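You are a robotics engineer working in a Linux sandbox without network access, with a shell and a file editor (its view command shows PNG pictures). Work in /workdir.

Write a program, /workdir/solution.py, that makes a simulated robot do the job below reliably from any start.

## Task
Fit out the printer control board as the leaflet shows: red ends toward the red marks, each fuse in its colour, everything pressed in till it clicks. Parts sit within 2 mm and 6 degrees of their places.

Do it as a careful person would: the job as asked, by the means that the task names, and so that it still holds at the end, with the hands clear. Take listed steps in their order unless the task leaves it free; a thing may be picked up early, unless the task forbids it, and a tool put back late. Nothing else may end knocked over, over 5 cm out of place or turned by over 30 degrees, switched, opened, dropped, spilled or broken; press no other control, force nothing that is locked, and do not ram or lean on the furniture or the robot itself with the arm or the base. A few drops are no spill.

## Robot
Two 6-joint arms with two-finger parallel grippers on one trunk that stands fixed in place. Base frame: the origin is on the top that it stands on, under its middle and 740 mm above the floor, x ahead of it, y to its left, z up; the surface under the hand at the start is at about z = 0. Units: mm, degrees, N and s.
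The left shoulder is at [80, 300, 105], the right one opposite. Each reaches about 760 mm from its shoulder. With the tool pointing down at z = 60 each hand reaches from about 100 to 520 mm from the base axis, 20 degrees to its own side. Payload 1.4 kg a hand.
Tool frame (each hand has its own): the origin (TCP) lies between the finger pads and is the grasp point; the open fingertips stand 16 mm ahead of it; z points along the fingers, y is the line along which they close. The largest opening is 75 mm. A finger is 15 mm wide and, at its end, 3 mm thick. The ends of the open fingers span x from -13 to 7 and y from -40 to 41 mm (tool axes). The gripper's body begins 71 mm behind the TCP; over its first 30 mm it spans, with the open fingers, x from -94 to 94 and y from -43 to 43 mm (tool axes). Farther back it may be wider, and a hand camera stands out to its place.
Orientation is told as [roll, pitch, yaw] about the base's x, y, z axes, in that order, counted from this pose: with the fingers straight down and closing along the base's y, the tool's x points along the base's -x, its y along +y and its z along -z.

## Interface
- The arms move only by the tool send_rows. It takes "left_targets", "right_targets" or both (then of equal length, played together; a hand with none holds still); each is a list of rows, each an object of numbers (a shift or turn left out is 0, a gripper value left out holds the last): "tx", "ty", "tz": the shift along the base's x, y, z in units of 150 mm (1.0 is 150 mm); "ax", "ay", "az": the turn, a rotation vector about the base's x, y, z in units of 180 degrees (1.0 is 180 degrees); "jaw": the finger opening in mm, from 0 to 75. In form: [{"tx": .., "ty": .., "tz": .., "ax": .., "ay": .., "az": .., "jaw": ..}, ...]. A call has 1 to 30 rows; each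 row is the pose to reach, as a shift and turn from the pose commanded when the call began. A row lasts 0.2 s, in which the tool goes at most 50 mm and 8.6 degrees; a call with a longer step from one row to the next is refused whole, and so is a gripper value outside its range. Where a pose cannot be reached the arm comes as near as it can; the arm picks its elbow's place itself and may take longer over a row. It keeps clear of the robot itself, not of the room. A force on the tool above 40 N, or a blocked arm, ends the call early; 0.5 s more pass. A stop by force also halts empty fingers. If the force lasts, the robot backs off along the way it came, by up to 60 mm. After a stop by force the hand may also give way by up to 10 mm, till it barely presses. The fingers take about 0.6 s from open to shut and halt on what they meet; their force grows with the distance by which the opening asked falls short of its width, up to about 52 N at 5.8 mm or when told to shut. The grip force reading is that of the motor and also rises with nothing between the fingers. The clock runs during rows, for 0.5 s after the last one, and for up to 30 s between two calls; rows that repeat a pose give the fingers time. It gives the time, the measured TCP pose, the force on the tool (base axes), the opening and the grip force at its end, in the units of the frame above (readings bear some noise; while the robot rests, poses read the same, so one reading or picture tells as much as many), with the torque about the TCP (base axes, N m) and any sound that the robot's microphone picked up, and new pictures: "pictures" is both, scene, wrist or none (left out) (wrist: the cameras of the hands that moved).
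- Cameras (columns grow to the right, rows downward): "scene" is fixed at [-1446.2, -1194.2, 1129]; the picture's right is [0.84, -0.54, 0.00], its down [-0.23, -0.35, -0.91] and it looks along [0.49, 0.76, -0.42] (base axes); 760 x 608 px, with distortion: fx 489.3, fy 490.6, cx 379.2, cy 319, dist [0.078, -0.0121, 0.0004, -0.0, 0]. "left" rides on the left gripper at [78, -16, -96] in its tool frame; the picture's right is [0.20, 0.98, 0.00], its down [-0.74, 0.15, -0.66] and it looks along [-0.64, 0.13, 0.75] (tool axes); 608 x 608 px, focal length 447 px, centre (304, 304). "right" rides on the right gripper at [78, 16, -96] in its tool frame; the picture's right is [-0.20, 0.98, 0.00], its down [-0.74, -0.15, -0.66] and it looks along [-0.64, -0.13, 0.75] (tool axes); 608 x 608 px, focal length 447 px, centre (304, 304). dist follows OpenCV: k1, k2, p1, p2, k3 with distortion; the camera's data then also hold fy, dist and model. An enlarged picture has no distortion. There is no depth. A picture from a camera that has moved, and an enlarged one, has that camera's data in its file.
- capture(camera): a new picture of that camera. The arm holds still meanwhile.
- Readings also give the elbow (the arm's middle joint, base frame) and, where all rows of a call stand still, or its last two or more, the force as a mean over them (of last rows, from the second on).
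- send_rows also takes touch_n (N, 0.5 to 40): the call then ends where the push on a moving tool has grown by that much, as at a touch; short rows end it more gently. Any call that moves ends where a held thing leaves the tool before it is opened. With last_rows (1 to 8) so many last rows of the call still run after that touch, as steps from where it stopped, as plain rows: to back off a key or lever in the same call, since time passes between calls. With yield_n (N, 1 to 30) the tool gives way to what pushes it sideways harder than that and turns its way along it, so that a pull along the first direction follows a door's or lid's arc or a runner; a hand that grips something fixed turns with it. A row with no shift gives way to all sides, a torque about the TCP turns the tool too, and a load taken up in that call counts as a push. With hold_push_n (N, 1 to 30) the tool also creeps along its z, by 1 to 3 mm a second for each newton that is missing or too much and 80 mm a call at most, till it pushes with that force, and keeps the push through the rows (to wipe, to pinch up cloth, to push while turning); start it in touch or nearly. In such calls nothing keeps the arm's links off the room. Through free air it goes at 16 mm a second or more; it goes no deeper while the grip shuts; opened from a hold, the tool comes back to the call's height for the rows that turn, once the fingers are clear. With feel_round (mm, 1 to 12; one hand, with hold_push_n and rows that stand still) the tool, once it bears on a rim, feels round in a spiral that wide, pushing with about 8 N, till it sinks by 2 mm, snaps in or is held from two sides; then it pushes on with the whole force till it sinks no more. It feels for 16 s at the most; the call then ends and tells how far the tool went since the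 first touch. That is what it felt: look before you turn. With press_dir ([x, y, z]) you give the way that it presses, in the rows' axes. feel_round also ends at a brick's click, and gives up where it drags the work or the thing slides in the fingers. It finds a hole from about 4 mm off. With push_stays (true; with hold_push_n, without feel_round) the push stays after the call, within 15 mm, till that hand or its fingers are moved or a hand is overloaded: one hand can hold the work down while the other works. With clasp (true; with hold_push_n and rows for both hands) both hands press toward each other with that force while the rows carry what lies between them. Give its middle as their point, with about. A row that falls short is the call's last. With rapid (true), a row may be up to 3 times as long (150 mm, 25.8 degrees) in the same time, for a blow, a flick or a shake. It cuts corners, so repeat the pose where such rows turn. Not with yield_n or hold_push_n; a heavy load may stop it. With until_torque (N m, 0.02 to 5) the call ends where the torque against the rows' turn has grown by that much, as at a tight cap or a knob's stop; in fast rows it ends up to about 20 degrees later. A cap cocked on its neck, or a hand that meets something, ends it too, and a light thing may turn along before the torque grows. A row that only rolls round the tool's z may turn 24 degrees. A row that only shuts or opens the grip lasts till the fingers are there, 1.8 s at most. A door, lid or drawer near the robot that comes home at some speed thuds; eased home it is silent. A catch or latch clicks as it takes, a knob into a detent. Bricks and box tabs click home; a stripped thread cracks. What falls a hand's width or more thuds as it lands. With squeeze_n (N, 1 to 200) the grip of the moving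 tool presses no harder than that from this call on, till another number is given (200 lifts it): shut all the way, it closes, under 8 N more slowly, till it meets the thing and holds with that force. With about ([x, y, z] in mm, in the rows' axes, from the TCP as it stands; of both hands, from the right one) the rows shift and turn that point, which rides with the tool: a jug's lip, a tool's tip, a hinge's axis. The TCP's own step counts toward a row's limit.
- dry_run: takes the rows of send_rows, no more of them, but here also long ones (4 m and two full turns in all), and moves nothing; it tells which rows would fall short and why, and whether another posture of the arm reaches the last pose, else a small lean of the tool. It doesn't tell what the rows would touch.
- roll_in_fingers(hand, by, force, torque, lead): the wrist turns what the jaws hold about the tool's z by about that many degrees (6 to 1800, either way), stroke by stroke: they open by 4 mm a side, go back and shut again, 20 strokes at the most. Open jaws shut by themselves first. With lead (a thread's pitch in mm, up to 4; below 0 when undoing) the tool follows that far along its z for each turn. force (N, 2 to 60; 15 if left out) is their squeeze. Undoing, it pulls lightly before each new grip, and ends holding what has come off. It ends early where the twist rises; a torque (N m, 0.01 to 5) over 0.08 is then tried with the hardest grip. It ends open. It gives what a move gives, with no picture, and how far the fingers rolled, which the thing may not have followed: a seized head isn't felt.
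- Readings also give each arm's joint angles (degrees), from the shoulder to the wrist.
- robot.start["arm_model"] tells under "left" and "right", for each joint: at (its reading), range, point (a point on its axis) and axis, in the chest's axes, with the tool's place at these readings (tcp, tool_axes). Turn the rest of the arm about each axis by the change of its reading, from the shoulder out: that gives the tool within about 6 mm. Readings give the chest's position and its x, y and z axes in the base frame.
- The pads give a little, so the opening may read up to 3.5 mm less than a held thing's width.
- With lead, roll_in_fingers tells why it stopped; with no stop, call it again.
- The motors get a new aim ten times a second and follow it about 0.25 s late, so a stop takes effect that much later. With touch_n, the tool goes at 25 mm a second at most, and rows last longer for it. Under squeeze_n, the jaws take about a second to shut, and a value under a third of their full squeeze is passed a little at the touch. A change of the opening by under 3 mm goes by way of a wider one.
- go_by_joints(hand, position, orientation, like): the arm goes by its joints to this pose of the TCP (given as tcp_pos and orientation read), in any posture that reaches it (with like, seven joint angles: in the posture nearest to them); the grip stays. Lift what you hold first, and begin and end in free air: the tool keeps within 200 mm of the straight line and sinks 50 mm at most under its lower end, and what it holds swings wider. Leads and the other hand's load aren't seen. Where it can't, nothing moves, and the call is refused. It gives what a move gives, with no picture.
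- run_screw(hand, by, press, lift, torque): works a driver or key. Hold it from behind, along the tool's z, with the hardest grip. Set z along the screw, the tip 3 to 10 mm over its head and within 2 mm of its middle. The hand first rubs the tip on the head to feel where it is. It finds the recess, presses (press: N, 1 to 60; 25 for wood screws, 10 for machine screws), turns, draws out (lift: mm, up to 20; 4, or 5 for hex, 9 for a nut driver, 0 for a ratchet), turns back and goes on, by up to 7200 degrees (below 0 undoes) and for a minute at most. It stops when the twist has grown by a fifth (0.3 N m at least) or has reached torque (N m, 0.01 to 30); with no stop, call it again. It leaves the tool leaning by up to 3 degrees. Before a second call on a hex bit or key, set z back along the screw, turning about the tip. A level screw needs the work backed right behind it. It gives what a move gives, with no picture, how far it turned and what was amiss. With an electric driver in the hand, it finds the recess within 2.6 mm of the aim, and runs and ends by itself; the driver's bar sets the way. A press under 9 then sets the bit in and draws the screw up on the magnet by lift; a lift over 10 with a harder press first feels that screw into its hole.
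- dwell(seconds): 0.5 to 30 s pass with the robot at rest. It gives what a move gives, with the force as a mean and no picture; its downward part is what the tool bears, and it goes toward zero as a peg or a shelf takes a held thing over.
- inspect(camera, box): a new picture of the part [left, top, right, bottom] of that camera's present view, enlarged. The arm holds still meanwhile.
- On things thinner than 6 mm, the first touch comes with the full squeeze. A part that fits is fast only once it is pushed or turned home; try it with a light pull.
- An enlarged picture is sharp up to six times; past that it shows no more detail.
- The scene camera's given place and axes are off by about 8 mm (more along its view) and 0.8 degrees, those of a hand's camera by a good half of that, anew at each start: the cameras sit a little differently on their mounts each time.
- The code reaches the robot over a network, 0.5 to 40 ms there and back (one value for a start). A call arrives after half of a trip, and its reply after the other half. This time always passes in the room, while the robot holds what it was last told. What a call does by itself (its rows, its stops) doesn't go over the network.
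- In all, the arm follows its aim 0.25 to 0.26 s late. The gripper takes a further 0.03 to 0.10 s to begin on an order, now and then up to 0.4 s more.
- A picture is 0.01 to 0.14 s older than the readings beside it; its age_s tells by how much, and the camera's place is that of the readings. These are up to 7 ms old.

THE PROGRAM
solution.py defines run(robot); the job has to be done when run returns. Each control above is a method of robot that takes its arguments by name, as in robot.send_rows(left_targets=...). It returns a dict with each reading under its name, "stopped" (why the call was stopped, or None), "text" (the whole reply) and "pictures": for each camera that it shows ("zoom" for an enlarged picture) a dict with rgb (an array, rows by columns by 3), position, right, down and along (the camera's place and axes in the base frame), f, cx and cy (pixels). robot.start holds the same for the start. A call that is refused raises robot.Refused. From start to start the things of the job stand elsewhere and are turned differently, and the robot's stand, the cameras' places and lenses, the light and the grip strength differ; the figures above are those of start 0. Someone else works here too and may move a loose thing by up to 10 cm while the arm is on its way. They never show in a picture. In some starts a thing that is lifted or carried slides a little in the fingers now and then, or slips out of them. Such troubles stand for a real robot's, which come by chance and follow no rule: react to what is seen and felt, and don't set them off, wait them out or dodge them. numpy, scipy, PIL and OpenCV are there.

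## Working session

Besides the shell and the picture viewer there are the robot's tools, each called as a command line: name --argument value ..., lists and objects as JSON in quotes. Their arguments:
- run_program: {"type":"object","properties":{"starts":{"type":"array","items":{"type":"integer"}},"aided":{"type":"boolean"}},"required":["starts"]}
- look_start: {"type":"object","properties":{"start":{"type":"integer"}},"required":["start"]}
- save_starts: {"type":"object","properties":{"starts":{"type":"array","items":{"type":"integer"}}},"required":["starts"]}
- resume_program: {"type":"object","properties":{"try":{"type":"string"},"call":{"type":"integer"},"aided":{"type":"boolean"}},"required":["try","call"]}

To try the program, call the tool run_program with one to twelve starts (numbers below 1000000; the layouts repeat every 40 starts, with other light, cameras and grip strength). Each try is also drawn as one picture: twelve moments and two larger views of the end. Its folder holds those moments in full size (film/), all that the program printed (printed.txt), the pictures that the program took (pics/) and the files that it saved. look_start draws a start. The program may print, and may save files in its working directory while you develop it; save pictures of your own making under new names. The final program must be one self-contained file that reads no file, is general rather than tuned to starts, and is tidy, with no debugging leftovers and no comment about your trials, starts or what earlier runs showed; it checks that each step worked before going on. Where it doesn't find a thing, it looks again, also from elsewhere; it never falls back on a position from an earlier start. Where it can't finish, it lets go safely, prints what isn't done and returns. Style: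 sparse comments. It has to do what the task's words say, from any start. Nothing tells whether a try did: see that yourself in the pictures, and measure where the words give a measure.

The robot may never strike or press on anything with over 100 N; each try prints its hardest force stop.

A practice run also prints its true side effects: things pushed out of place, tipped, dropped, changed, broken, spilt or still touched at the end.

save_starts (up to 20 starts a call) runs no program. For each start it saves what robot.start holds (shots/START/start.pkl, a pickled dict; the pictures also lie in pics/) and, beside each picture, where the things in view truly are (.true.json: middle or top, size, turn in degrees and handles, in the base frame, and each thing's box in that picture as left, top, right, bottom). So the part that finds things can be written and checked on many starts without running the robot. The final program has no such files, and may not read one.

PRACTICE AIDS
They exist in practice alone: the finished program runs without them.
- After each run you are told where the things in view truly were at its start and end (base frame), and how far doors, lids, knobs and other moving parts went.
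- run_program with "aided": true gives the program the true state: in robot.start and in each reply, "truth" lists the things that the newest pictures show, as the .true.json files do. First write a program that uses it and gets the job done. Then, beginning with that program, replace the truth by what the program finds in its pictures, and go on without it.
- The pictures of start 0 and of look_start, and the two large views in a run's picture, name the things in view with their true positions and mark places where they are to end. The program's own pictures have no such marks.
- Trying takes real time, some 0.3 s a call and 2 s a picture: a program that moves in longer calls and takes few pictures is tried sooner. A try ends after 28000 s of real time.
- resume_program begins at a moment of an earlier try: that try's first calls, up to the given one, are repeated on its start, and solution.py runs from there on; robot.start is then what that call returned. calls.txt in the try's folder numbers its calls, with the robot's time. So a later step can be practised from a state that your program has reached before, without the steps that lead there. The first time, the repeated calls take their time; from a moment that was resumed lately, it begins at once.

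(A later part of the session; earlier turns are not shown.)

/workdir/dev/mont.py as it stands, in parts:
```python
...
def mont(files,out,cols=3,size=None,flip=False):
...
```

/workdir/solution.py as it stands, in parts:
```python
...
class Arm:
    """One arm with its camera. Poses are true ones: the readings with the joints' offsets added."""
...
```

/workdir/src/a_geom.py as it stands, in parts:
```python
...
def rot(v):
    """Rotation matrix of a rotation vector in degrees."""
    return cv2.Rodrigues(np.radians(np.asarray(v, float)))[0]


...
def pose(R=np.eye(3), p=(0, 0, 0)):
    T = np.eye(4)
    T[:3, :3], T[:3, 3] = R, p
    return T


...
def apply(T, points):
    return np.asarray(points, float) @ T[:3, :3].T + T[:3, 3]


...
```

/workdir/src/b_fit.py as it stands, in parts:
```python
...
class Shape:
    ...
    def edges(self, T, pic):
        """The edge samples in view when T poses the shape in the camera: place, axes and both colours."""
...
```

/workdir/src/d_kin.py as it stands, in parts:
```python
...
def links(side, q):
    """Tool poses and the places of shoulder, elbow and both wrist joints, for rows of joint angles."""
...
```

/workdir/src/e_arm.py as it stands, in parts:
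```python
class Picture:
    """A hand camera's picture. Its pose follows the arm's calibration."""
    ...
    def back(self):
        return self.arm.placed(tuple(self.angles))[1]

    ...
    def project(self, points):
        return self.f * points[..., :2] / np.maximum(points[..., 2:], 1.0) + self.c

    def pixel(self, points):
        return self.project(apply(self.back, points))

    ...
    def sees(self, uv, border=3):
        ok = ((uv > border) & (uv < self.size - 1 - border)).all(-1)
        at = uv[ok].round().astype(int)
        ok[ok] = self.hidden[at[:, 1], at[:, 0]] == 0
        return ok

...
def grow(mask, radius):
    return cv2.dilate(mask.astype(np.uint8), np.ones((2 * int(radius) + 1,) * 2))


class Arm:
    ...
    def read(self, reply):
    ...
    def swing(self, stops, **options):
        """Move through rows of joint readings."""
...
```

```bash
cd /workdir && cat dev/r_base.py dev/r_tol.py dev/r_ho.py dev/r_err.py dev/lib.py dev/mk.sh dev/mont.py; head -40 alltruth.txt
```

```text
import pickle
np.set_printoptions(precision=2,suppress=True,linewidth=180)
LOG=open('log.txt','w')
def log(*a): print(*a,file=LOG,flush=True)
N=[0]
def overlay(items,pic,name):
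    im=pic.rgb[...,::-1].copy()
    for shape,T in items:
        m=match_edges(shape,T,pic,3,True)
        if m:
            for p,w,o in zip(pic.project(apply(T,m['points'])),m['weight'],m['offset']):
                cv2.circle(im,tuple((p*16).astype(int).tolist()),12,(0,255,255) if w>0 and abs(o)<1.5 else (255,0,255),-1,cv2.LINE_AA,4)
    N[0]+=1; cv2.imwrite('o%03d_%s.png'%(N[0],name),im)
def hide(pic,shape,T):
    import copy; p=copy.copy(pic); p.hidden=pic.hidden|cv2.dilate((draw(shape,T,pic.project,(608,608))>0).astype(np.uint8),np.ones((5,5))); return p
def locate(arm,shape,guess,slack,turns=(0,),pics=None,name='x'):
    c=apply(guess,shape.centre); cam=arm.T@arm.mount
    pics=pics or [arm.zoom(c,shape.radius+slack)]; pic=pics[0]
    p=apply(inv(cam),c); k=pic.f/p[2]
    half=(shape.radius+slack)*k; size=160 if shape.radius<50 else 260
    pa=Patch(pic,pic.project(p),half,size); sl=max(2,int(slack*k*pa.scale))
    sc,q,T=max((pa.slide(shape,inv(cam)@turned(guess,rot([0,0,a]),c),sl) for a in turns),key=lambda x:x[0])
    T,f,info=fit(shape,T,[(p,np.eye(4)) for p in pics],(4,3,2,1.5,1) if shape.radius>50 else (2,1.5,1,.6),(.5,.3))
    overlay([(shape,T)],pics[-1],name)
    T=cam@T; log(name,'share %.2f found %.2f'%(q,f),T[:3,3],rotvec(T[:3,:3]),'sd',np.sqrt(np.diag(np.linalg.inv(info+1e-6*np.eye(6)))))
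    return T
def rep(arm,tag):
    r=arm.reply; log(tag,'t',r['clock'],arm.T[:3,3],'F',arm.force,'w',arm.opening,r[arm.name+'_grip_force'],r['stopped'],'|',' / '.join(l for l in r['text'].split('\n') if not l.startswith(('left','right','clock','chest','head','truth'))) [:400])
BOARD=Shape(board_boxes(),1.5); DRIVER=Shape(driver_boxes(),.7)
def setup(robot,hands=('left',)):
    A={}
    for h in hands:
        a=Arm(robot,h); pics=[Picture(robot.start['pictures'][h])]
        a.line(shifted(a.T,[-60,0,20]))
        for q in ([0,-5,80,85,90,0],[-20,-5,80,85,90,30]):
            a.swing([np.array(q,float)]); pics.append(a.look())
        a.given_mount,n=find_mount(pics,a.given_mount,a.opening); log(h,n,a.given_mount[:3,3])
        a.offsets=np.array(dict(left=[.37,-.96,1.06,-.8,.42,1.83],right=[-.98,.3,0,1.25,-.68,-.15])[h]); a.skew=np.array(dict(left=[-.27,-.1,-.19],right=[-.25,.06,-.14])[h])
        A[h]=a
    return A
def goto(a,T,**k):
    ax=np.cross(unit(T[:3,3]-[60,300*a.side,0]),Z)
    for t in range(0,40,2):
        q,m=a.solve(turned(T,rot(ax*t),T[:3,3]))
        if m>2: break
    assert m>0,(q,m); a.swing([q],**k)
def settle(a,T,tol=.4,n=4):
    for i in range(n):
        if gap(a.T,T)[0]<tol: break
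        a.line(T)
    log('  settle',i,T[:3,3]-a.T[:3,3],gap(a.T,T)[1])
def pick(a,shape,P,G,w,name):
    goto(a,shifted(P@G,[0,0,65]),jaw=w+16)
    P=locate(a,shape,P,12,(-4,0,4),name=name)
    a.line(shifted(P@G,[0,0,18])); P=locate(a,shape,P,4,name=name); settle(a,shifted(P@G,[0,0,14]))
    a.line(P@G,step=7); settle(a,P@G); P=locate(a,shape,P,3,name=name); log('grasp err',(inv(P)@a.T)[:3,3]-G[:3,3])
    a.jaws(0); rep(a,'shut'); H=inv(a.T)@P
    a.line(shifted(a.T,[0,0,70])); rep(a,'lifted')
    return inv(a.T)@locate(a,shape,a.T@H,3,name='held')
def see(a,shape,H,B,seat):
    w=a.look(); z=a.zoom(apply(B@seat,[0,0,12]),30)
    H=inv(a.T)@locate(a,shape,a.T@H,2,pics=[z],name='held'); Tl=inv(a.mount)@H
    B=locate(a,BOARD,B,6,pics=[hide(w,shape,Tl),hide(z,shape,Tl)],name='board')
    E=inv(B@seat)@a.T@H; log('   part in seat',E[:3,3],rotvec(E[:3,:3]),'H',H[:3,3])
    return H,B
def insert(a,shape,H,B,seat,depth,off=(0,0,0)):
    goto(a,shifted(B@seat@inv(H),[0,0,45])); B=locate(a,BOARD,B,15,(-2,0,2),pics=[hide(a.look(),shape,inv(a.mount)@H)],name='board')
    at=lambda z:B@seat@pose(p=np.add(off,[0,0,z]))@inv(H)
    a.line(at(depth+6)); H,B=see(a,shape,H,B,seat); settle(a,at(depth+2)); H,B=see(a,shape,H,B,seat); settle(a,at(depth+1.5))
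    return H,B
TERM=Shape(terminal_boxes(),.7); MOD=Shape(module_boxes(),.7); BRIDGE=Shape(bridge_boxes(),2)
def best(a,P,S,Gs):
    return max(Gs,key=lambda G:min(a.solve(P@G)[1],a.solve(S@G)[1],a.solve(shifted(S@G,[0,0,45]))[1]))
def trial(a,shape,H,B,seat,depth,offs):
    H,B=insert(a,shape,H,B,seat,depth,offs[0][:3])
    for o in offs:
        at=lambda z:B@seat@pose(rot([0,0,o[3]]),np.add(o[:3],[0,0,z]))@inv(H)
        a.line(at(depth+2)); settle(a,at(depth+2)); log('OFFSET',o); H,B=see(a,shape,H,B,seat)
        a.line(shifted(a.T,[0,0,-depth-12]),step=4,touch_n=10); rep(a,'down'); snap='heard' in a.reply['text']
        H,B=see(a,shape,H,B,seat)
        if snap: break
        a.line(shifted(a.T,[0,0,10])); rep(a,'up10')
    a.line(shifted(a.T,[0,0,2])); rep(a,'up2')
    a.jaws(a.opening+10); rep(a,'open'); a.line(shifted(a.T,[0,0,30])); rep(a,'up 30')
    a.line(shifted(a.T,[0,0,30]))
TERM=Shape(terminal_boxes(),.7); MOD=Shape(module_boxes(),.7); BRIDGE=Shape(bridge_boxes(),2)
def best(a,P,S,Gs):
    return max(Gs,key=lambda G:min(a.solve(P@G)[1],a.solve(S@G)[1],a.solve(shifted(S@G,[0,0,45]))[1]))
def trial(a,shape,H,B,seat,depth,offs):
    H,B=insert(a,shape,H,B,seat,depth,offs[0][:3])
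    for o in offs:
        at=lambda z:B@seat@pose(rot([0,0,o[3]]),np.add(o[:3],[0,0,z]))@inv(H)
        a.line(at(depth+2)); settle(a,at(depth+2)); log('OFFSET',o); H,B=see(a,shape,H,B,seat)
        a.line(shifted(a.T,[0,0,-depth-12]),step=4,touch_n=10); rep(a,'down'); snap='heard' in a.reply['text']
        H,B=see(a,shape,H,B,seat)
        if snap: break
        a.line(shifted(a.T,[0,0,10])); rep(a,'up10')
    a.line(shifted(a.T,[0,0,2])); rep(a,'up2')
    a.jaws(a.opening+10); rep(a,'open'); a.line(shifted(a.T,[0,0,30])); rep(a,'up 30')
    a.line(shifted(a.T,[0,0,30]))
def run(robot):
    A=setup(robot,('left','right')); a=A['left']; B=pose(rot([0,0,-2]),[347,66,0])
    A['right'].swing([np.array([-30,-20,100,80,90,0.])])
    for k,(P,offs) in enumerate([(pose(rot([0,0,124]),[401,357,6]),[(x,0,0,0) for x in (3,2.3,1.7,1.1,0)]),(pose(rot([0,0,-31]),[407,178,0]),[(0,x,0,0) for x in (3,2.3,1.7,1.1,0)]),(pose(rot([0,0,98]),[461,245,6]),[(0,0,0,x) for x in (14,10,6,0)])]):
        seat=pose(p=[33*(k-2),22,PCB+2.5])
        G=best(a,P,B@seat,[pose(rot([0,0,s])@DOWN,[0,-1,11.5+16]) for s in (90,-90)])
        trial(a,DRIVER,pick(a,DRIVER,P,G,10,'driver'),B,seat,6,offs)
    a.swing([np.array([-30,-20,100,80,90,0.])]); a=A['right']
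    a.swing([np.array([10,-10,100,80,90,0.])])
    for x,P,offs in [(-8,pose(rot([0,0,158]),[272,-81,0]),[(x,0,0,0) for x in (3,2.3,1.7,1.1,0)]),(31,pose(rot([0,0,149]),[272,-240,6]),[(0,x,0,0) for x in (3,2.3,1.7,1.1,0)])]:
        seat=pose(rot([0,0,180]),[x,-30,PCB+.5])
        G=best(a,P,B@seat,[pose(rot([0,0,s])@DOWN,[0,0,13+16]) for s in (0,180)])
        trial(a,TERM,pick(a,TERM,P,G,13,'term'),B,seat,8,offs)
FB=Shape(fuse_boxes(BLUE),.6); FR=Shape(fuse_boxes(RED),.6)
def run(robot):
    A=setup(robot,('left','right')); a,b=A['left'],A['right']; B=pose(rot([0,0,-2]),[347,66,0]); rng=np.random.default_rng(0)
    b.swing([np.array([-10,-20,100,80,90,0.])])
    sh=FR; c=np.array([394,-65,2.3]); G1=pose(frame(Z,Y,-X),[14.9,0,6.4]); a,b=b,a; b.swing([np.array([-10,-20,100,80,90,0.])])
    for i in range(3):
        goto(a,pose(DOWN,c+[0,0,120]),jaw=35); w=a.look(); cam=a.T@a.mount
        n,lab,st,ce=cv2.connectedComponentsWithStats((w.maps[...,RED]>.5).astype(np.uint8)); best=[]
        for k in range(1,n):
            d=cam[:3,:3]@w.ray(ce[k]); p=cam[:3,3]+d*(3-cam[2,3])/d[2]
            if st[k,4]>250 and abs(apply(inv(B),p)[1])>60: best.append(p)
        c=min(best,key=lambda p:np.linalg.norm(p-c)); log('c',c); goto(a,pose(DOWN,c+[0,0,80]))
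        R=rot([0,0,-139])@rot([0,-86,0]); P=locate(a,sh,pose(R,c-R@sh.centre),15,range(0,360,10),name='fuse')
        if a.solve(P@G1)[1]<3:
            G1=pose(frame(-Z,-Y,-X),[14.9,0,14]); log('reverse grasp')
        goto(a,shifted(P@G1,[0,0,30])); z=a.zoom(apply(P,sh.centre),14)
        if z.maps[...,RED].mean()>.1: break
    H=pick(a,sh,P,G1,14,'fuse'); log('H',inv(H)[:3,3])
    seat=pose(p=[-78,-27,PCB+2])
    G2s=[pose(rot([0,0,s])@DOWN,[0,0,29.5]) for s in (90,-90)]
    best=(-99,)
    for G2 in G2s:
        N_=20000; F=np.tile(np.eye(4),(N_,1,1)); F[:,:3,:3]=Rotation.random(N_,random_state=1).as_matrix(); F[:,:3,3]=rng.uniform([300,-60,150],[400,60,220],(N_,3))
        Ta,Tb=F@inv(H),F@G2; m=np.minimum(np.minimum(a.solve(Ta)[1],b.solve(Tb)[1]),b.solve(Tb@pose(p=[0,0,-60]))[1])
        m[(Ta[:,2,2]>-.1)|(Tb[:,2,2]>-.1)]=-99
        k=m.argmax(); log(m[k],F[k],a.solve(Ta[k]),b.solve(Tb[k]))
        if m[k]>best[0]: best=(m[k],F[k],G2)
    _,F,G2=best
    a.line(shifted(a.T,[0,0,40])); goto(a,F@inv(H)); F=a.T@H
    goto(b,F@G2@pose(p=[0,0,-60]),jaw=22); rep(b,'near')
    a.look(); P=locate(b,sh,F,10,name='air')
    b.line(P@G2@pose(p=[0,0,-20])); rep(b,'20'); P=locate(b,sh,P,4,name='air')
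    b.line(P@G2@pose(p=[0,0,-8])); rep(b,'8'); P=locate(b,sh,P,3,name='air'); settle(b,P@G2@pose(p=[0,0,-8]))
    b.line(P@G2,step=5); rep(b,'0'); settle(b,P@G2); P=locate(b,sh,P,3,name='air'); log((inv(P)@b.T)[:3,3]); a.look(); b.look(); robot.capture(camera='scene')
    b.jaws(0); rep(b,'shut'); H=inv(b.T)@P
    a.jaws(32); a.line(a.T@pose(p=[0,0,-50])); rep(a,'back')
    H=inv(b.T)@locate(b,sh,b.T@H,3,name='held'); log(inv(H)[:3,3],rotvec(inv(H)[:3,:3]@G2[:3,:3].T))
    a.swing([np.array([-10,-20,100,80,90,0.])])
    seat=max([seat,seat@pose(rot([0,0,180]))],key=lambda s:b.solve(shifted(B@s@inv(H),[0,0,45]))[1])
    trial(b,sh,H,B,seat,6.5,[(3,0,0,0),(2,0,0,0),(0,3,0,0),(0,2,0,0),(1.2,0,0,0),(0,0,0,0)])

import pickle
def run(robot):
    rng=np.random.default_rng(1); L=[]
    def st(r): return {k:v for k,v in r.items() if k not in('pictures','truth','text')}
    def go(h,q):
        T=links(1 if h=='left' else -1,q)[0]
        try: return robot.go_by_joints(hand=h,position=T[:3,3].tolist(),orientation=Rotation.from_matrix(T[:3,:3]@DOWN).as_euler('xyz',degrees=True).tolist(),like=[*map(float,q[:2]),0.,*map(float,q[2:])])
        except robot.Refused as e: print('refused',h,q)
    up=[dict(tz=.1*i,tx=-.2*i,ay=-.03*i) for i in (1,2,3)]
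    robot.send_rows(left_targets=up,right_targets=up)
    park=[-40,-30,105,80,90,0]
    go('right',park); B=None
    for h,side in (('left',1),('right',-1)):
        for q in ([-15,0,75,85,62,110],[35,-5,80,85,62,110],[15,15,60,85,62,110],[-45,15,60,85,55,90],[-75,-30,105,85,62,110],[-25,-20,100,85,118,-110],[-5,10,65,85,118,-110]):
            r=go(h,q)
            if not r: continue
            c=robot.capture(camera=h); L.append(('survey',h,st(r),c['pictures'][h],c['truth']))
        go(h,park)
    tr=[t for l in L for t in (l[4] if isinstance(l[4],list) else l[4].get('things',[]))]
    print(tr[0]); 
    B=[t for t in tr if 'board' in str(t.get('name',t.get('thing','')))][0]; print(B)
    c=np.r_[B['centre'][:2],40]
    for h,side in (('left',1),('right',-1)):
        p=robot.start['pictures'][h]; mount=inv(pose(Rotation.from_euler('xyz',robot.start[h+'_orientation'],degrees=True).as_matrix()@DOWN,robot.start[h+'_tcp_pos']))@Picture(p).T
        n=0; go(h,[10,-10,90,80,90,0])
        while n<18:
            R=rot(np.r_[rng.normal(size=2)*22,0])@rot([0,0,rng.uniform(-180,180)])@DOWN
            d=rng.uniform(190,290); ray=unit(np.array([rng.uniform(-.2,.2),-.3,1]))
            T=pose(R,c-R@apply(mount,ray*d)); q,m=joints(side,T)
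            if m<4 or T[2,3]<105 or (T@mount)[2,3]<150 or angle(R[:,2],-Z)>42 or T[0,3]>400: continue
            n+=1; r=go(h,q)
            if not r: continue
            if n%2: r=robot.send_rows(**{h+'_targets':[dict(tx=rng.normal()*.04,ty=rng.normal()*.04,tz=rng.normal()*.04)]})
            L.append(('view',h,st(r),robot.capture(camera=h)['pictures'][h],B))
        go(h,[10,-10,90,80,90,0]); go(h,park)
    pickle.dump(L,open('err.pkl','wb'))
import glob,pickle,json,sys,time
exec(''.join(open(f).read() for f in sorted(glob.glob('/workdir/src/[a-z]_*.py'))))
from mont import mont
np.set_printoptions(precision=2,suppress=True,linewidth=180)
def overlay(shape,T,pic,reach=3,up=1):
    im=cv2.resize(pic.rgb[...,::-1],None,fx=up,fy=up,interpolation=cv2.INTER_CUBIC).copy()
    m=match_edges(shape,T,pic,reach,True)
    if m:
        uv=(pic.project(apply(T,m['points']))+.5)*up-.5
        for p,w,o in zip(uv,m['weight'],m['offset']):
            cv2.circle(im,tuple((p*16).astype(int).tolist()),16,(0,255,255) if w>0 and abs(o)<1.5 else (255,0,255),-1,cv2.LINE_AA,4)
    return im
def loadpic(png):
    d=json.load(open(png[:-4]+'.json')); d['rgb']=cv2.imread(png)[...,::-1]; return Picture(d)
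#!/bin/bash
# usage: mk.sh [extra files]  -> solution.py
cd /workdir; cat src/[a-z]_*.py "$@" > solution.py; python -c "import ast;ast.parse(open('solution.py').read())"
import sys, cv2, numpy as np
def mont(files,out,cols=3,size=None,flip=False):
    ims=[cv2.imread(f) if isinstance(f,str) else f for f in files]
    if size: ims=[cv2.resize(i,(size,int(size*i.shape[0]/i.shape[1])),interpolation=cv2.INTER_AREA) for i in ims]
    if flip: ims=[i[::-1,::-1].copy() for i in ims]
    h=max(i.shape[0] for i in ims); w=max(i.shape[1] for i in ims)
    rows=(len(ims)+cols-1)//cols
    M=np.zeros((rows*h,cols*w,3),np.uint8)
    for k,i in enumerate(ims):
        r,c=divmod(k,cols); M[r*h:r*h+i.shape[0],c*w:c*w+i.shape[1]]=i
        if isinstance(files[k],str): cv2.putText(M,files[k].split('/')[-1][:-4],(c*w+3,r*h+14),0,0.45,(0,255,255),1)
    cv2.imwrite(out,M)
if __name__=='__main__':
    a=sys.argv[1:]
    mont(a[4:],a[0],int(a[1]),int(a[2]),a[3]=='1')
== 0 [-1446.2 -1194.2  1129. ] [398.2, 297.2, 134.9] [398.8, -297.4, 131.1]
    control board [347, 66, 25] [215, 115, 51] -2 0 [0, 51] 
    stepper driver [407, 178, 11] [15, 21, 22] -31 0 [0, 22] 
    stepper driver [461, 245, 17] [15, 21, 22] 98 0 [6, 28] 
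    stepper driver [401, 357, 17] [15, 21, 22] 124 0 [6, 28] 
    terminal block [272, -81, 12] [20, 13, 23] 158 0 [0, 23] 
    fan bridge [418, -288, 25] [206, 44, 44] -127 2 [0, 50] 
    driver tray [368, 338, 7] [290, 220, 13] -91 0 [0, 13] 
    fuse tray [346, -257, 7] [290, 220, 13] -85 0 [0, 13] 
    control board leaflet [616, 105, 133] [420, 193, 265] -95 0 [0, 265] 
== 1 [ -473.1 -1021.5  1529.2] [396.7, 297.2, 133.3] [399.1, -297.3, 131.2]
    control board [380, 180, 25] [215, 115, 51] -16 0 [0, 51] 
    stepper driver [208, 345, 11] [15, 21, 22] -66 0 [0, 22] 
    stepper driver [258, 324, 17] [15, 21, 22] -179 0 [6, 28] 
    stepper driver [487, 425, 11] [15, 21, 22] -137 0 [0, 22] 
    red fuse [340, -238, 8] [5, 19, 19] 83 86 [5, 12] 
    blue fuse [171, -68, 2] [5, 19, 19] -98 86 [-1, 6] 
    terminal block [346, -329, 12] [20, 13, 23] 175 0 [0, 23] 
    terminal block [333, 30, 12] [20, 13, 23] -127 0 [0, 23] 
    fan bridge [418, -247, 25] [206, 44, 44] -91 2 [0, 50] 
    fuse tray [350, -140, 7] [290, 220, 13] -90 0 [0, 13] 
    driver tray [348, 455, 7] [290, 220, 13] -90 0 [0, 13] 
    control board leaflet [618, 160, 133] [420, 193, 265] -90 0 [0, 265] 
== 2 [-1942.6  -854.4  1511.4] [397.4, 297.1, 133.1] [396.9, -297.2, 131.3]
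    control board [344, 47, 25] [215, 115, 51] 5 0 [0, 51] 
    stepper driver [508, 344, 11] [15, 21, 22] 94 0 [0, 22] 
    stepper driver [505, 261, 11] [15, 21, 22] -174 0 [0, 22] 
    wireless module [126, -158, 7] [22, 27, 14] 21 0 [0, 15] 
    fan bridge [265, -442, 25] [206, 44, 44] 65 2 [0, 50] 
    fuse tray [295, -268, 7] [290, 220, 13] -88 0 [0, 13] 
    driver tray [253, 344, 7] [290, 220, 13] -99 0 [0, 13] 
    control board leaflet [572, -15, 133] [420, 193, 265] -91 0 [0, 265] 
== 3 [-79.  -12.2 630.7] [400.1, 297.3, 108.5] [399.2, -298.0, 130.7]
    control board [244, -56, 25] [215, 115, 51] -35 0 [0, 51] 
    stepper driver [424, 357, 17] [15, 21, 22] 97 0 [6, 28] 
    stepper driver [345, 354, 17] [15, 21, 22] -91 0 [6, 28] 
    stepper driver [312, 216, 17] [15, 21, 22] 1 0 [6, 28] 
    stepper driver [289, 273, 17] [15, 21, 22] 25 0 [6, 28] 
    stepper driver [430, -17, 11] [15, 21, 22] -45 0 [0, 22] 
    red fuse [394, -247, 8] [5, 19, 19] -2 86 [5, 12] 
```

View /workdir/start0/pics/000_scene.png

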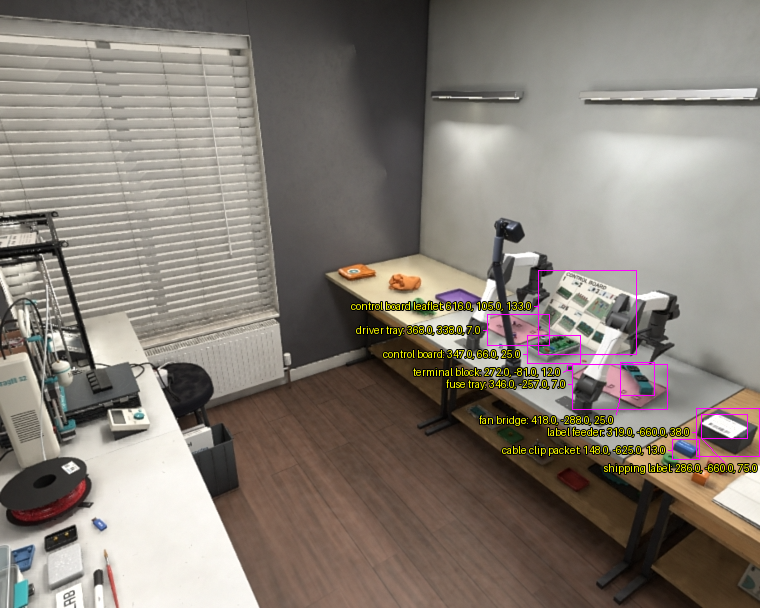

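```bash
cd /workdir && ls runs/014_start0/pics | head -70 | tr '\n' ' '; cd dev && python - <<'E'
import pickle,cv2,numpy as np
from mont import mont
L=pickle.load(open('../runs/014_start0/err.pkl','rb'))
S=[l for l in L if l[0]=='survey']
print(len(S),[l[1] for l in S])
mont([l[3]['rgb'][...,::-1].copy() for l in S],'/tmp/m.png',4,400)
E
```

```text
000_left.json 000_left.png 000_right.json 000_right.png 000_scene.json 000_scene.png 004_left.json 004_left.png 007_left.json 007_left.png 009_left.json 009_left.png 011_left.json 011_left.png 013_left.json 013_left.png 017_left.json 017_left.png 020_right.json 020_right.png 022_right.json 022_right.png 025_right.json 025_right.png 027_right.json 027_right.png 029_right.json 029_right.png 031_right.json 031_right.png 034_right.json 034_right.png 039_left.json 039_left.png 042_left.json 042_left.png 045_left.json 045_left.png 047_left.json 047_left.png 051_left.json 051_left.png 053_left.json 053_left.png 056_left.json 056_left.png 058_left.json 058_left.png 062_left.json 062_left.png 064_left.json 064_left.png 067_left.json 067_left.png 069_left.json 069_left.png 073_left.json 073_left.png 075_left.json 075_left.png 078_left.json 078_left.png 080_left.json 080_left.png 084_left.json 084_left.png 086_left.json 086_left.png 093_right.json 093_right.png 13 ['left', 'left', 'left', 'left', 'left', 'left', 'right', 'right', 'right', 'right', 'right', 'right', 'right']
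```

View /tmp/m.png

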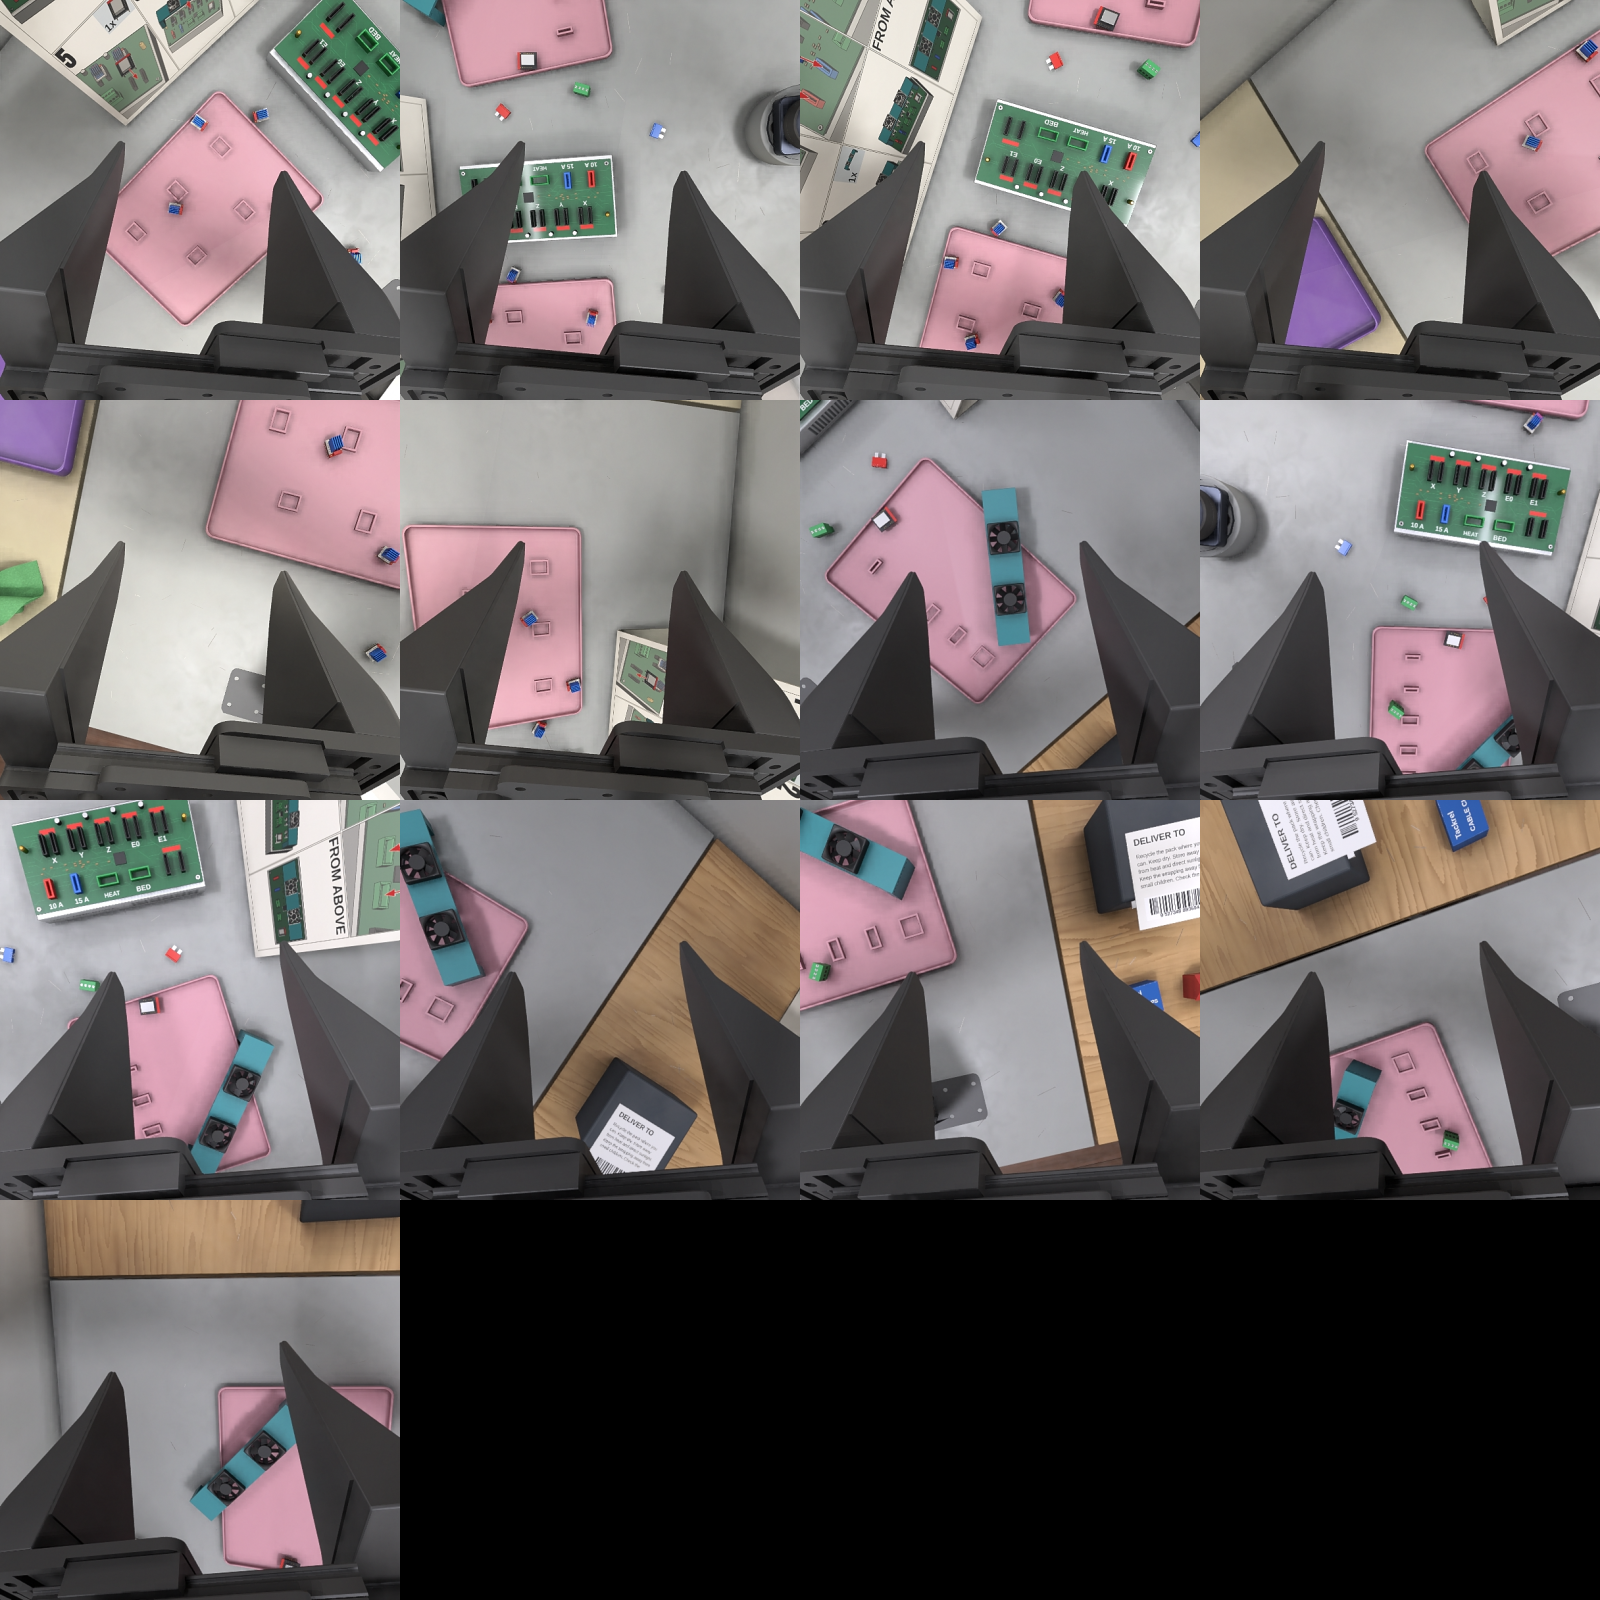

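```bash
cd /workdir/dev && cat > lib.py <<'E'
import glob,pickle,json,sys,time,copy,types
exec(''.join(open(f).read() for f in sorted(glob.glob('/workdir/src/[a-z]_*.py'))))
from mont import mont
np.set_printoptions(precision=2,suppress=True,linewidth=180)
exec(open('/workdir/dev/ov.py').read())
class Fake:
    def __init__(s,start): s.start=start
def start_of(n): return pickle.load(open(f'/workdir/shots/{n}/start.pkl','rb'))
def tfrom(t):
    R=rot([0,0,t['yaw']]); return pose(R,[t['centre'][0],t['centre'][1],0])
E
cat > ov.py <<'E'
def overlay(pic,items,up=1):
    im=cv2.resize(pic.rgb[...,::-1],None,fx=up,fy=up,interpolation=cv2.INTER_CUBIC).copy()
    for shape,T in items:
        e=shape.edges(pic.back@T,pic)
        if len(e[0]):
            for p in (pic.pixel(apply(T,e[0]))+.5)*up-.5:
                cv2.circle(im,tuple((p*16).astype(int).tolist()),12,(0,255,255),-1,cv2.LINE_AA,4)
    return im
E
cat > cover.py <<'E'
from lib import *
a=Arm(Fake(start_of(0)),'left'); data=start_of(0)['pictures']['left']
gx,gy=np.meshgrid(np.arange(60,661,20),np.arange(-100,701,20)); P=np.c_[gx.ravel(),gy.ravel(),np.full(gx.size,10)]
P=P[np.hypot(P[:,0]-60,P[:,1]-300)>90]; P=P[np.hypot(P[:,0],P[:,1])>90]
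pic=Picture(data,a); pic.hidden=grow(pic.hidden,15)
C=[]
for q in itertools.product(range(-90,61,15),(-30,-15,0,15),(60,75,90,105,120),(55,70,85),(60,75,90,105,120),(-110,-70,0,70,110)):
    q=np.array(q,float); T,J=links(1,q)
    if T[2,3]<170 or T[0,3]>400 or T[1,3]<60 or T[2,2]>-.55: continue
    pic.angles=q
    if pic.T[0,3]>440 or pic.T[2,3]<250: continue
    p=apply(pic.back,P); d=np.linalg.norm(p,axis=1); ok=pic.sees(pic.project(p),20)&(p[:,2]>0)&(d<560)&((pic.T[2,3]/d)>.68)
    C.append((q,ok))
print(len(C)); M=np.array([c[1] for c in C]).astype(np.float32)
def val(n): return np.array([0,1,1.45,1.55,1.58]+[1.58]*20)[n.astype(int)]
for N in (6,7,8):
    sel=[]
    for it in range(N*5):
        if len(sel)==N: sel.pop(0)
        n=M[sel].sum(0) if sel else np.zeros(len(P))
        sel.append(int((M@(val(n+1)-val(n))).argmax()))
    n=M[sel].sum(0); print(N,(n>0).mean(),(n>1).mean()); 
    for s in sorted(sel,key=lambda s:(C[s][0][5],C[s][0][0])): print('  ',C[s][0].astype(int).tolist(),links(1,C[s][0])[0][:3,3])
    print(P[n==0][:,:2].tolist()[:60])
E
python cover.py
```

```text
5949
6 0.9065573770491804 0.5860655737704918
   [-15, -30, 105, 85, 120, -110] [213.51 464.29 274.86]
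   [0, 0, 75, 85, 120, -70] [354.51 418.96 299.94]
   [-60, -30, 90, 85, 75, 110] [237.34 441.21 333.46]
   [15, 0, 75, 85, 60, 110] [341.01 101.55 310.23]
   [15, 0, 75, 85, 75, 110] [359.1  133.95 285.25]
   [15, -15, 90, 85, 60, 110] [275.01 119.24 301.23]
[[60, -100], [80, -100], [480, -100], [500, -100], [520, -100], [540, -100], [560, -100], [580, -100], [600, -100], [620, -100], [640, -100], [660, -100], [60, -80], [600, -80], [620, -80], [640, -80], [660, -80], [660, -60], [660, -40], [660, -20], [660, 0], [660, 20], [660, 40], [660, 60], [160, 120], [140, 140], [60, 160], [100, 160], [120, 160], [140, 160], [60, 180], [80, 180], [100, 180], [120, 180], [500, 180], [60, 200], [80, 200], [100, 200], [120, 200], [500, 200], [180, 220], [500, 220], [140, 240], [160, 240], [180, 240], [500, 240], [160, 260], [180, 260], [200, 260], [160, 280], [180, 280], [200, 280], [220, 280], [240, 280], [260, 280], [160, 300], [180, 300], [200, 300], [220, 300], [240, 300]]
7 0.9467213114754098 0.6762295081967213
   [0, 0, 75, 85, 120, -70] [354.51 418.96 299.94]
   [-60, -30, 90, 85, 75, 110] [237.34 441.21 333.46]
   [-60, -30, 105, 85, 75, 110] [231.81 431.62 249.88]
   [-45, 0, 75, 85, 60, 110] [372.37 444.14 310.23]
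   [15, 0, 75, 85, 60, 110] [341.01 101.55 310.23]
   [15, 0, 75, 85, 75, 110] [359.1  133.95 285.25]
   [15, -15, 90, 85, 60, 110] [275.01 119.24 301.23]
[[60, -100], [80, -100], [480, -100], [500, -100], [520, -100], [540, -100], [560, -100], [580, -100], [600, -100], [620, -100], [640, -100], [660, -100], [60, -80], [600, -80], [620, -80], [640, -80], [660, -80], [660, -60], [660, -40], [660, -20], [660, 0], [660, 20], [660, 40], [660, 60], [160, 120], [140, 140], [60, 160], [100, 160], [120, 160], [140, 160], [60, 180], [80, 180], [100, 180], [120, 180], [60, 200], [80, 200], [100, 200], [120, 200], [180, 220], [140, 240], [160, 240], [140, 360], [160, 360], [120, 380], [140, 380], [160, 380], [180, 380], [660, 580], [620, 660], [640, 660], [660, 660], [600, 680], [620, 680], [640, 680], [660, 680], [60, 700], [80, 700], [520, 700], [540, 700], [560, 700]]
8 0.9581967213114754 0.7237704918032787
   [-15, -30, 105, 85, 120, -110] [213.51 464.29 274.86]
   [-60, -30, 90, 85, 75, 110] [237.34 441.21 333.46]
   [-60, -30, 105, 85, 75, 110] [231.81 431.62 249.88]
   [-45, -15, 105, 55, 60, 110] [371.98 443.74 267.13]
   [-30, -15, 105, 55, 60, 110] [398.55 358.1  267.13]
   [15, 0, 75, 85, 60, 110] [341.01 101.55 310.23]
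   [15, 0, 75, 85, 75, 110] [359.1  133.95 285.25]
   [15, -15, 90, 85, 60, 110] [275.01 119.24 301.23]
[[60, -100], [80, -100], [480, -100], [500, -100], [520, -100], [540, -100], [560, -100], [580, -100], [600, -100], [620, -100], [640, -100], [660, -100], [60, -80], [600, -80], [620, -80], [640, -80], [660, -80], [660, -60], [660, -40], [660, -20], [660, 0], [660, 20], [660, 40], [660, 60], [160, 120], [140, 140], [60, 160], [100, 160], [120, 160], [140, 160], [60, 180], [80, 180], [100, 180], [120, 180], [60, 200], [80, 200], [100, 200], [120, 200], [180, 220], [140, 240], [160, 240], [180, 240], [140, 360], [160, 360], [120, 380], [140, 380], [160, 380], [180, 380], [60, 700], [80, 700], [660, 700]]
```

```bash
cd /workdir/dev && sed -i 's/np.arange(60,661,20),np.arange(-100,701,20)/np.arange(80,641,20),np.arange(-20,681,20)/; s/for N in (6,7,8)/for N in (8,9,10)/; s/\[0,1,1.45,1.55,1.58\]+\[1.58\]/[0,1,1.2,1.22,1.22]+[1.22]/; s/(-30,-15,0,15),(60,75,90,105,120),(55,70,85)/(-45,-30,-15,0,15),(60,75,90,105,120),(55,70,85)/; s/(60,75,90,105,120),(-110,-70,0,70,110)/(45,60,75,90,105,120,135),(-110,-70,-35,0,35,70,110)/' cover.py && python cover.py
```

```text
13158
8 0.999009900990099 0.8801980198019802
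   [0, -45, 120, 85, 135, -110] [184.15 446.83 265.79]
   [-15, -15, 105, 85, 45, 70] [287.21 208.87 257.11]
   [-15, 0, 90, 85, 45, 70] [353.21 226.56 266.1 ]
   [-75, -30, 120, 85, 75, 110] [183.52 440.37 172.01]
   [-60, 0, 90, 70, 45, 110] [354.52 516.46 281.73]
   [-60, -30, 90, 85, 75, 110] [237.34 441.21 333.46]
   [-45, -30, 120, 55, 45, 110] [332.47 364.82 269.42]
   [30, -45, 105, 85, 75, 110] [153.86 149.99 291.5 ]
[[120, 180]]
9 1.0 0.9267326732673268
   [0, 0, 90, 85, 135, -110] [354.19 446.83 268.72]
   [0, -45, 120, 85, 135, -110] [184.15 446.83 265.79]
   [-15, -15, 105, 85, 45, 70] [287.21 208.87 257.11]
   [-15, 0, 90, 85, 45, 70] [353.21 226.56 266.1 ]
   [-60, -45, 105, 85, 75, 110] [210.01 393.86 291.5 ]
   [-60, 0, 90, 70, 45, 110] [354.52 516.46 281.73]
   [-45, -30, 120, 85, 75, 110] [237.16 359.81 172.01]
   [-45, -30, 120, 55, 45, 110] [332.47 364.82 269.42]
   [30, -45, 105, 85, 75, 110] [153.86 149.99 291.5 ]
[]
10 1.0 0.9663366336633663
   [-15, -15, 90, 85, 120, -110] [275.01 480.76 301.23]
   [0, -45, 120, 85, 135, -110] [184.15 446.83 265.79]
   [-60, -30, 105, 85, 75, 70] [217.67 407.13 239.58]
   [-15, -15, 105, 85, 45, 70] [287.21 208.87 257.11]
   [-15, 0, 90, 85, 45, 70] [353.21 226.56 266.1 ]
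   [-60, 0, 90, 70, 45, 110] [354.52 516.46 281.73]
   [-45, -15, 105, 55, 45, 110] [377.49 409.84 295.79]
   [-15, -45, 120, 85, 90, 110] [216.37 299.1  192.54]
   [30, -45, 105, 85, 75, 110] [153.86 149.99 291.5 ]
   [60, -45, 120, 85, 75, 110] [ 60.74 132.75 207.92]
[]
```

```bash
cd /workdir/dev && cat > r_survey.py <<'E'

import pickle
SURVEY = np.array([[-15,-15,105,85,45,70],[-15,0,90,85,45,70],[15,15,60,85,62,110],[30,-45,105,85,75,110],[-45,-30,120,55,45,110],
 [-60,0,90,70,45,110],[-60,-30,90,85,75,110],[-75,-30,120,85,75,110],[0,-45,120,85,135,-110],[0,0,90,85,135,-110]],float)
PARK=np.array([-30,-25,100,80,90,0.])
def run(robot):
    A=[Arm(robot,n) for n in ('left','right')]; L=[]; truth=list(robot.start['truth'])
    for a in A: a.swing([PARK])
    for a in A:
        for q in SURVEY:
            if not a.swing([q]): print('stopped',a.name,q,a.stopped)
            r=robot.capture(camera=a.name); d=dict(r['pictures'][a.name]); d['rgb']=cv2.imencode('.png',d['rgb'])[1]
            L.append((a.name,a.angles,a.opening,d)); truth+=r['truth']
        a.swing([PARK])
    pickle.dump(dict(start={k:({c:{a:b for a,b in p.items() if a!='rgb'} for c,p in v.items()} if k=='pictures' else v) for k,v in robot.start.items()},pics=L,truth=truth),open('survey.pkl','wb'))
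E
./mk.sh dev/r_survey.py; df -h /workdir | tail -1
```

```text
/dev/vda        252G  2.5G   79G   4% /
```

run_program --starts '[0]' --aided true

```text
start 0: the program ran to its end; ended at 62 s after 46 calls; force stops 0; side effects: none; picture: runs/022_start0/film.png
truly, at the start (base frame, mm): control board middle [347.0, 66.0, 25.0], turned -2.0 degrees; stepper driver middle [407.0, 178.0, 11.0], turned -31.0 degrees; stepper driver middle [461.0, 245.0, 17.0], turned 98.0 degrees; stepper driver middle [401.0, 357.0, 17.0], turned 124.0 degrees; terminal block middle [272.0, -81.0, 12.0], turned 158.0 degrees; fan bridge middle [418.0, -288.0, 25.0], turned -127.0 degrees; driver tray middle [368.0, 338.0, 7.0], turned -91.0 degrees; fuse tray middle [346.0, -257.0, 7.0], turned -85.0 degrees; control board leaflet middle [616.0, 105.0, 133.0], turned -95.0 degrees; label feeder middle [319.0, -660.0, 38.0], turned -90.0 degrees; shipping label middle [286.0, -660.0, 75.0], turned -90.0 degrees; cable clip packet middle [148.0, -625.0, 13.0], turned -86.0 degrees
truly, at the end (base frame, mm): control board middle [347.0, 66.0, 25.0], turned -2.0 degrees; stepper driver middle [401.0, 357.0, 17.0], turned 124.0 degrees; terminal block middle [272.0, -81.0, 12.0], turned 158.0 degrees; terminal block middle [272.0, -240.0, 18.0], turned -31.0 degrees; fan bridge middle [418.0, -288.0, 25.0], turned -127.0 degrees; driver tray middle [368.0, 338.0, 7.0], turned -91.0 degrees; fuse tray middle [346.0, -257.0, 7.0], turned -85.0 degrees; shipping label middle [286.0, -660.0, 75.0], turned -90.0 degrees; cable clip packet middle [148.0, -625.0, 13.0], turned -86.0 degrees; label feeder middle [319.0, -660.0, 38.0], turned -90.0 degrees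; printed pulley middle [48.0, -630.0, 13.0], turned -90.0 degrees; printed house middle [148.0, -720.0, 20.0], turned -96.0 degrees; printed cube middle [48.0, -720.0, 18.0], turned -82.0 degrees
```

```bash
cd /workdir/dev && python mont.py /tmp/m.png 5 320 0 $(ls ../runs/022_start0/pics/*.png | grep -v 000_); python -c "
import pickle;d=pickle.load(open('../runs/022_start0/survey.pkl','rb'));print(d['truth'][0]);print({t['name'] for t in d['truth']})"
```

```text
{'name': 'control board', 'centre': [347.0, 66.0, 25.0], 'size': [215.0, 115.0, 51.0], 'yaw': -2.0, 'tilt': 0, 'foot_top_z': [0.0, 51.0]}
{'fuse tray', 'printed pulley', 'shipping label', 'cloth tray', 'driver tray', 'printed house', 'label feeder', 'red fuse', 'cable clip packet', 'stepper driver', 'green wiping cloth', 'control board leaflet', 'blue fuse', 'wireless module', 'printed cube', 'fan bridge', 'control board', 'terminal block'}
```

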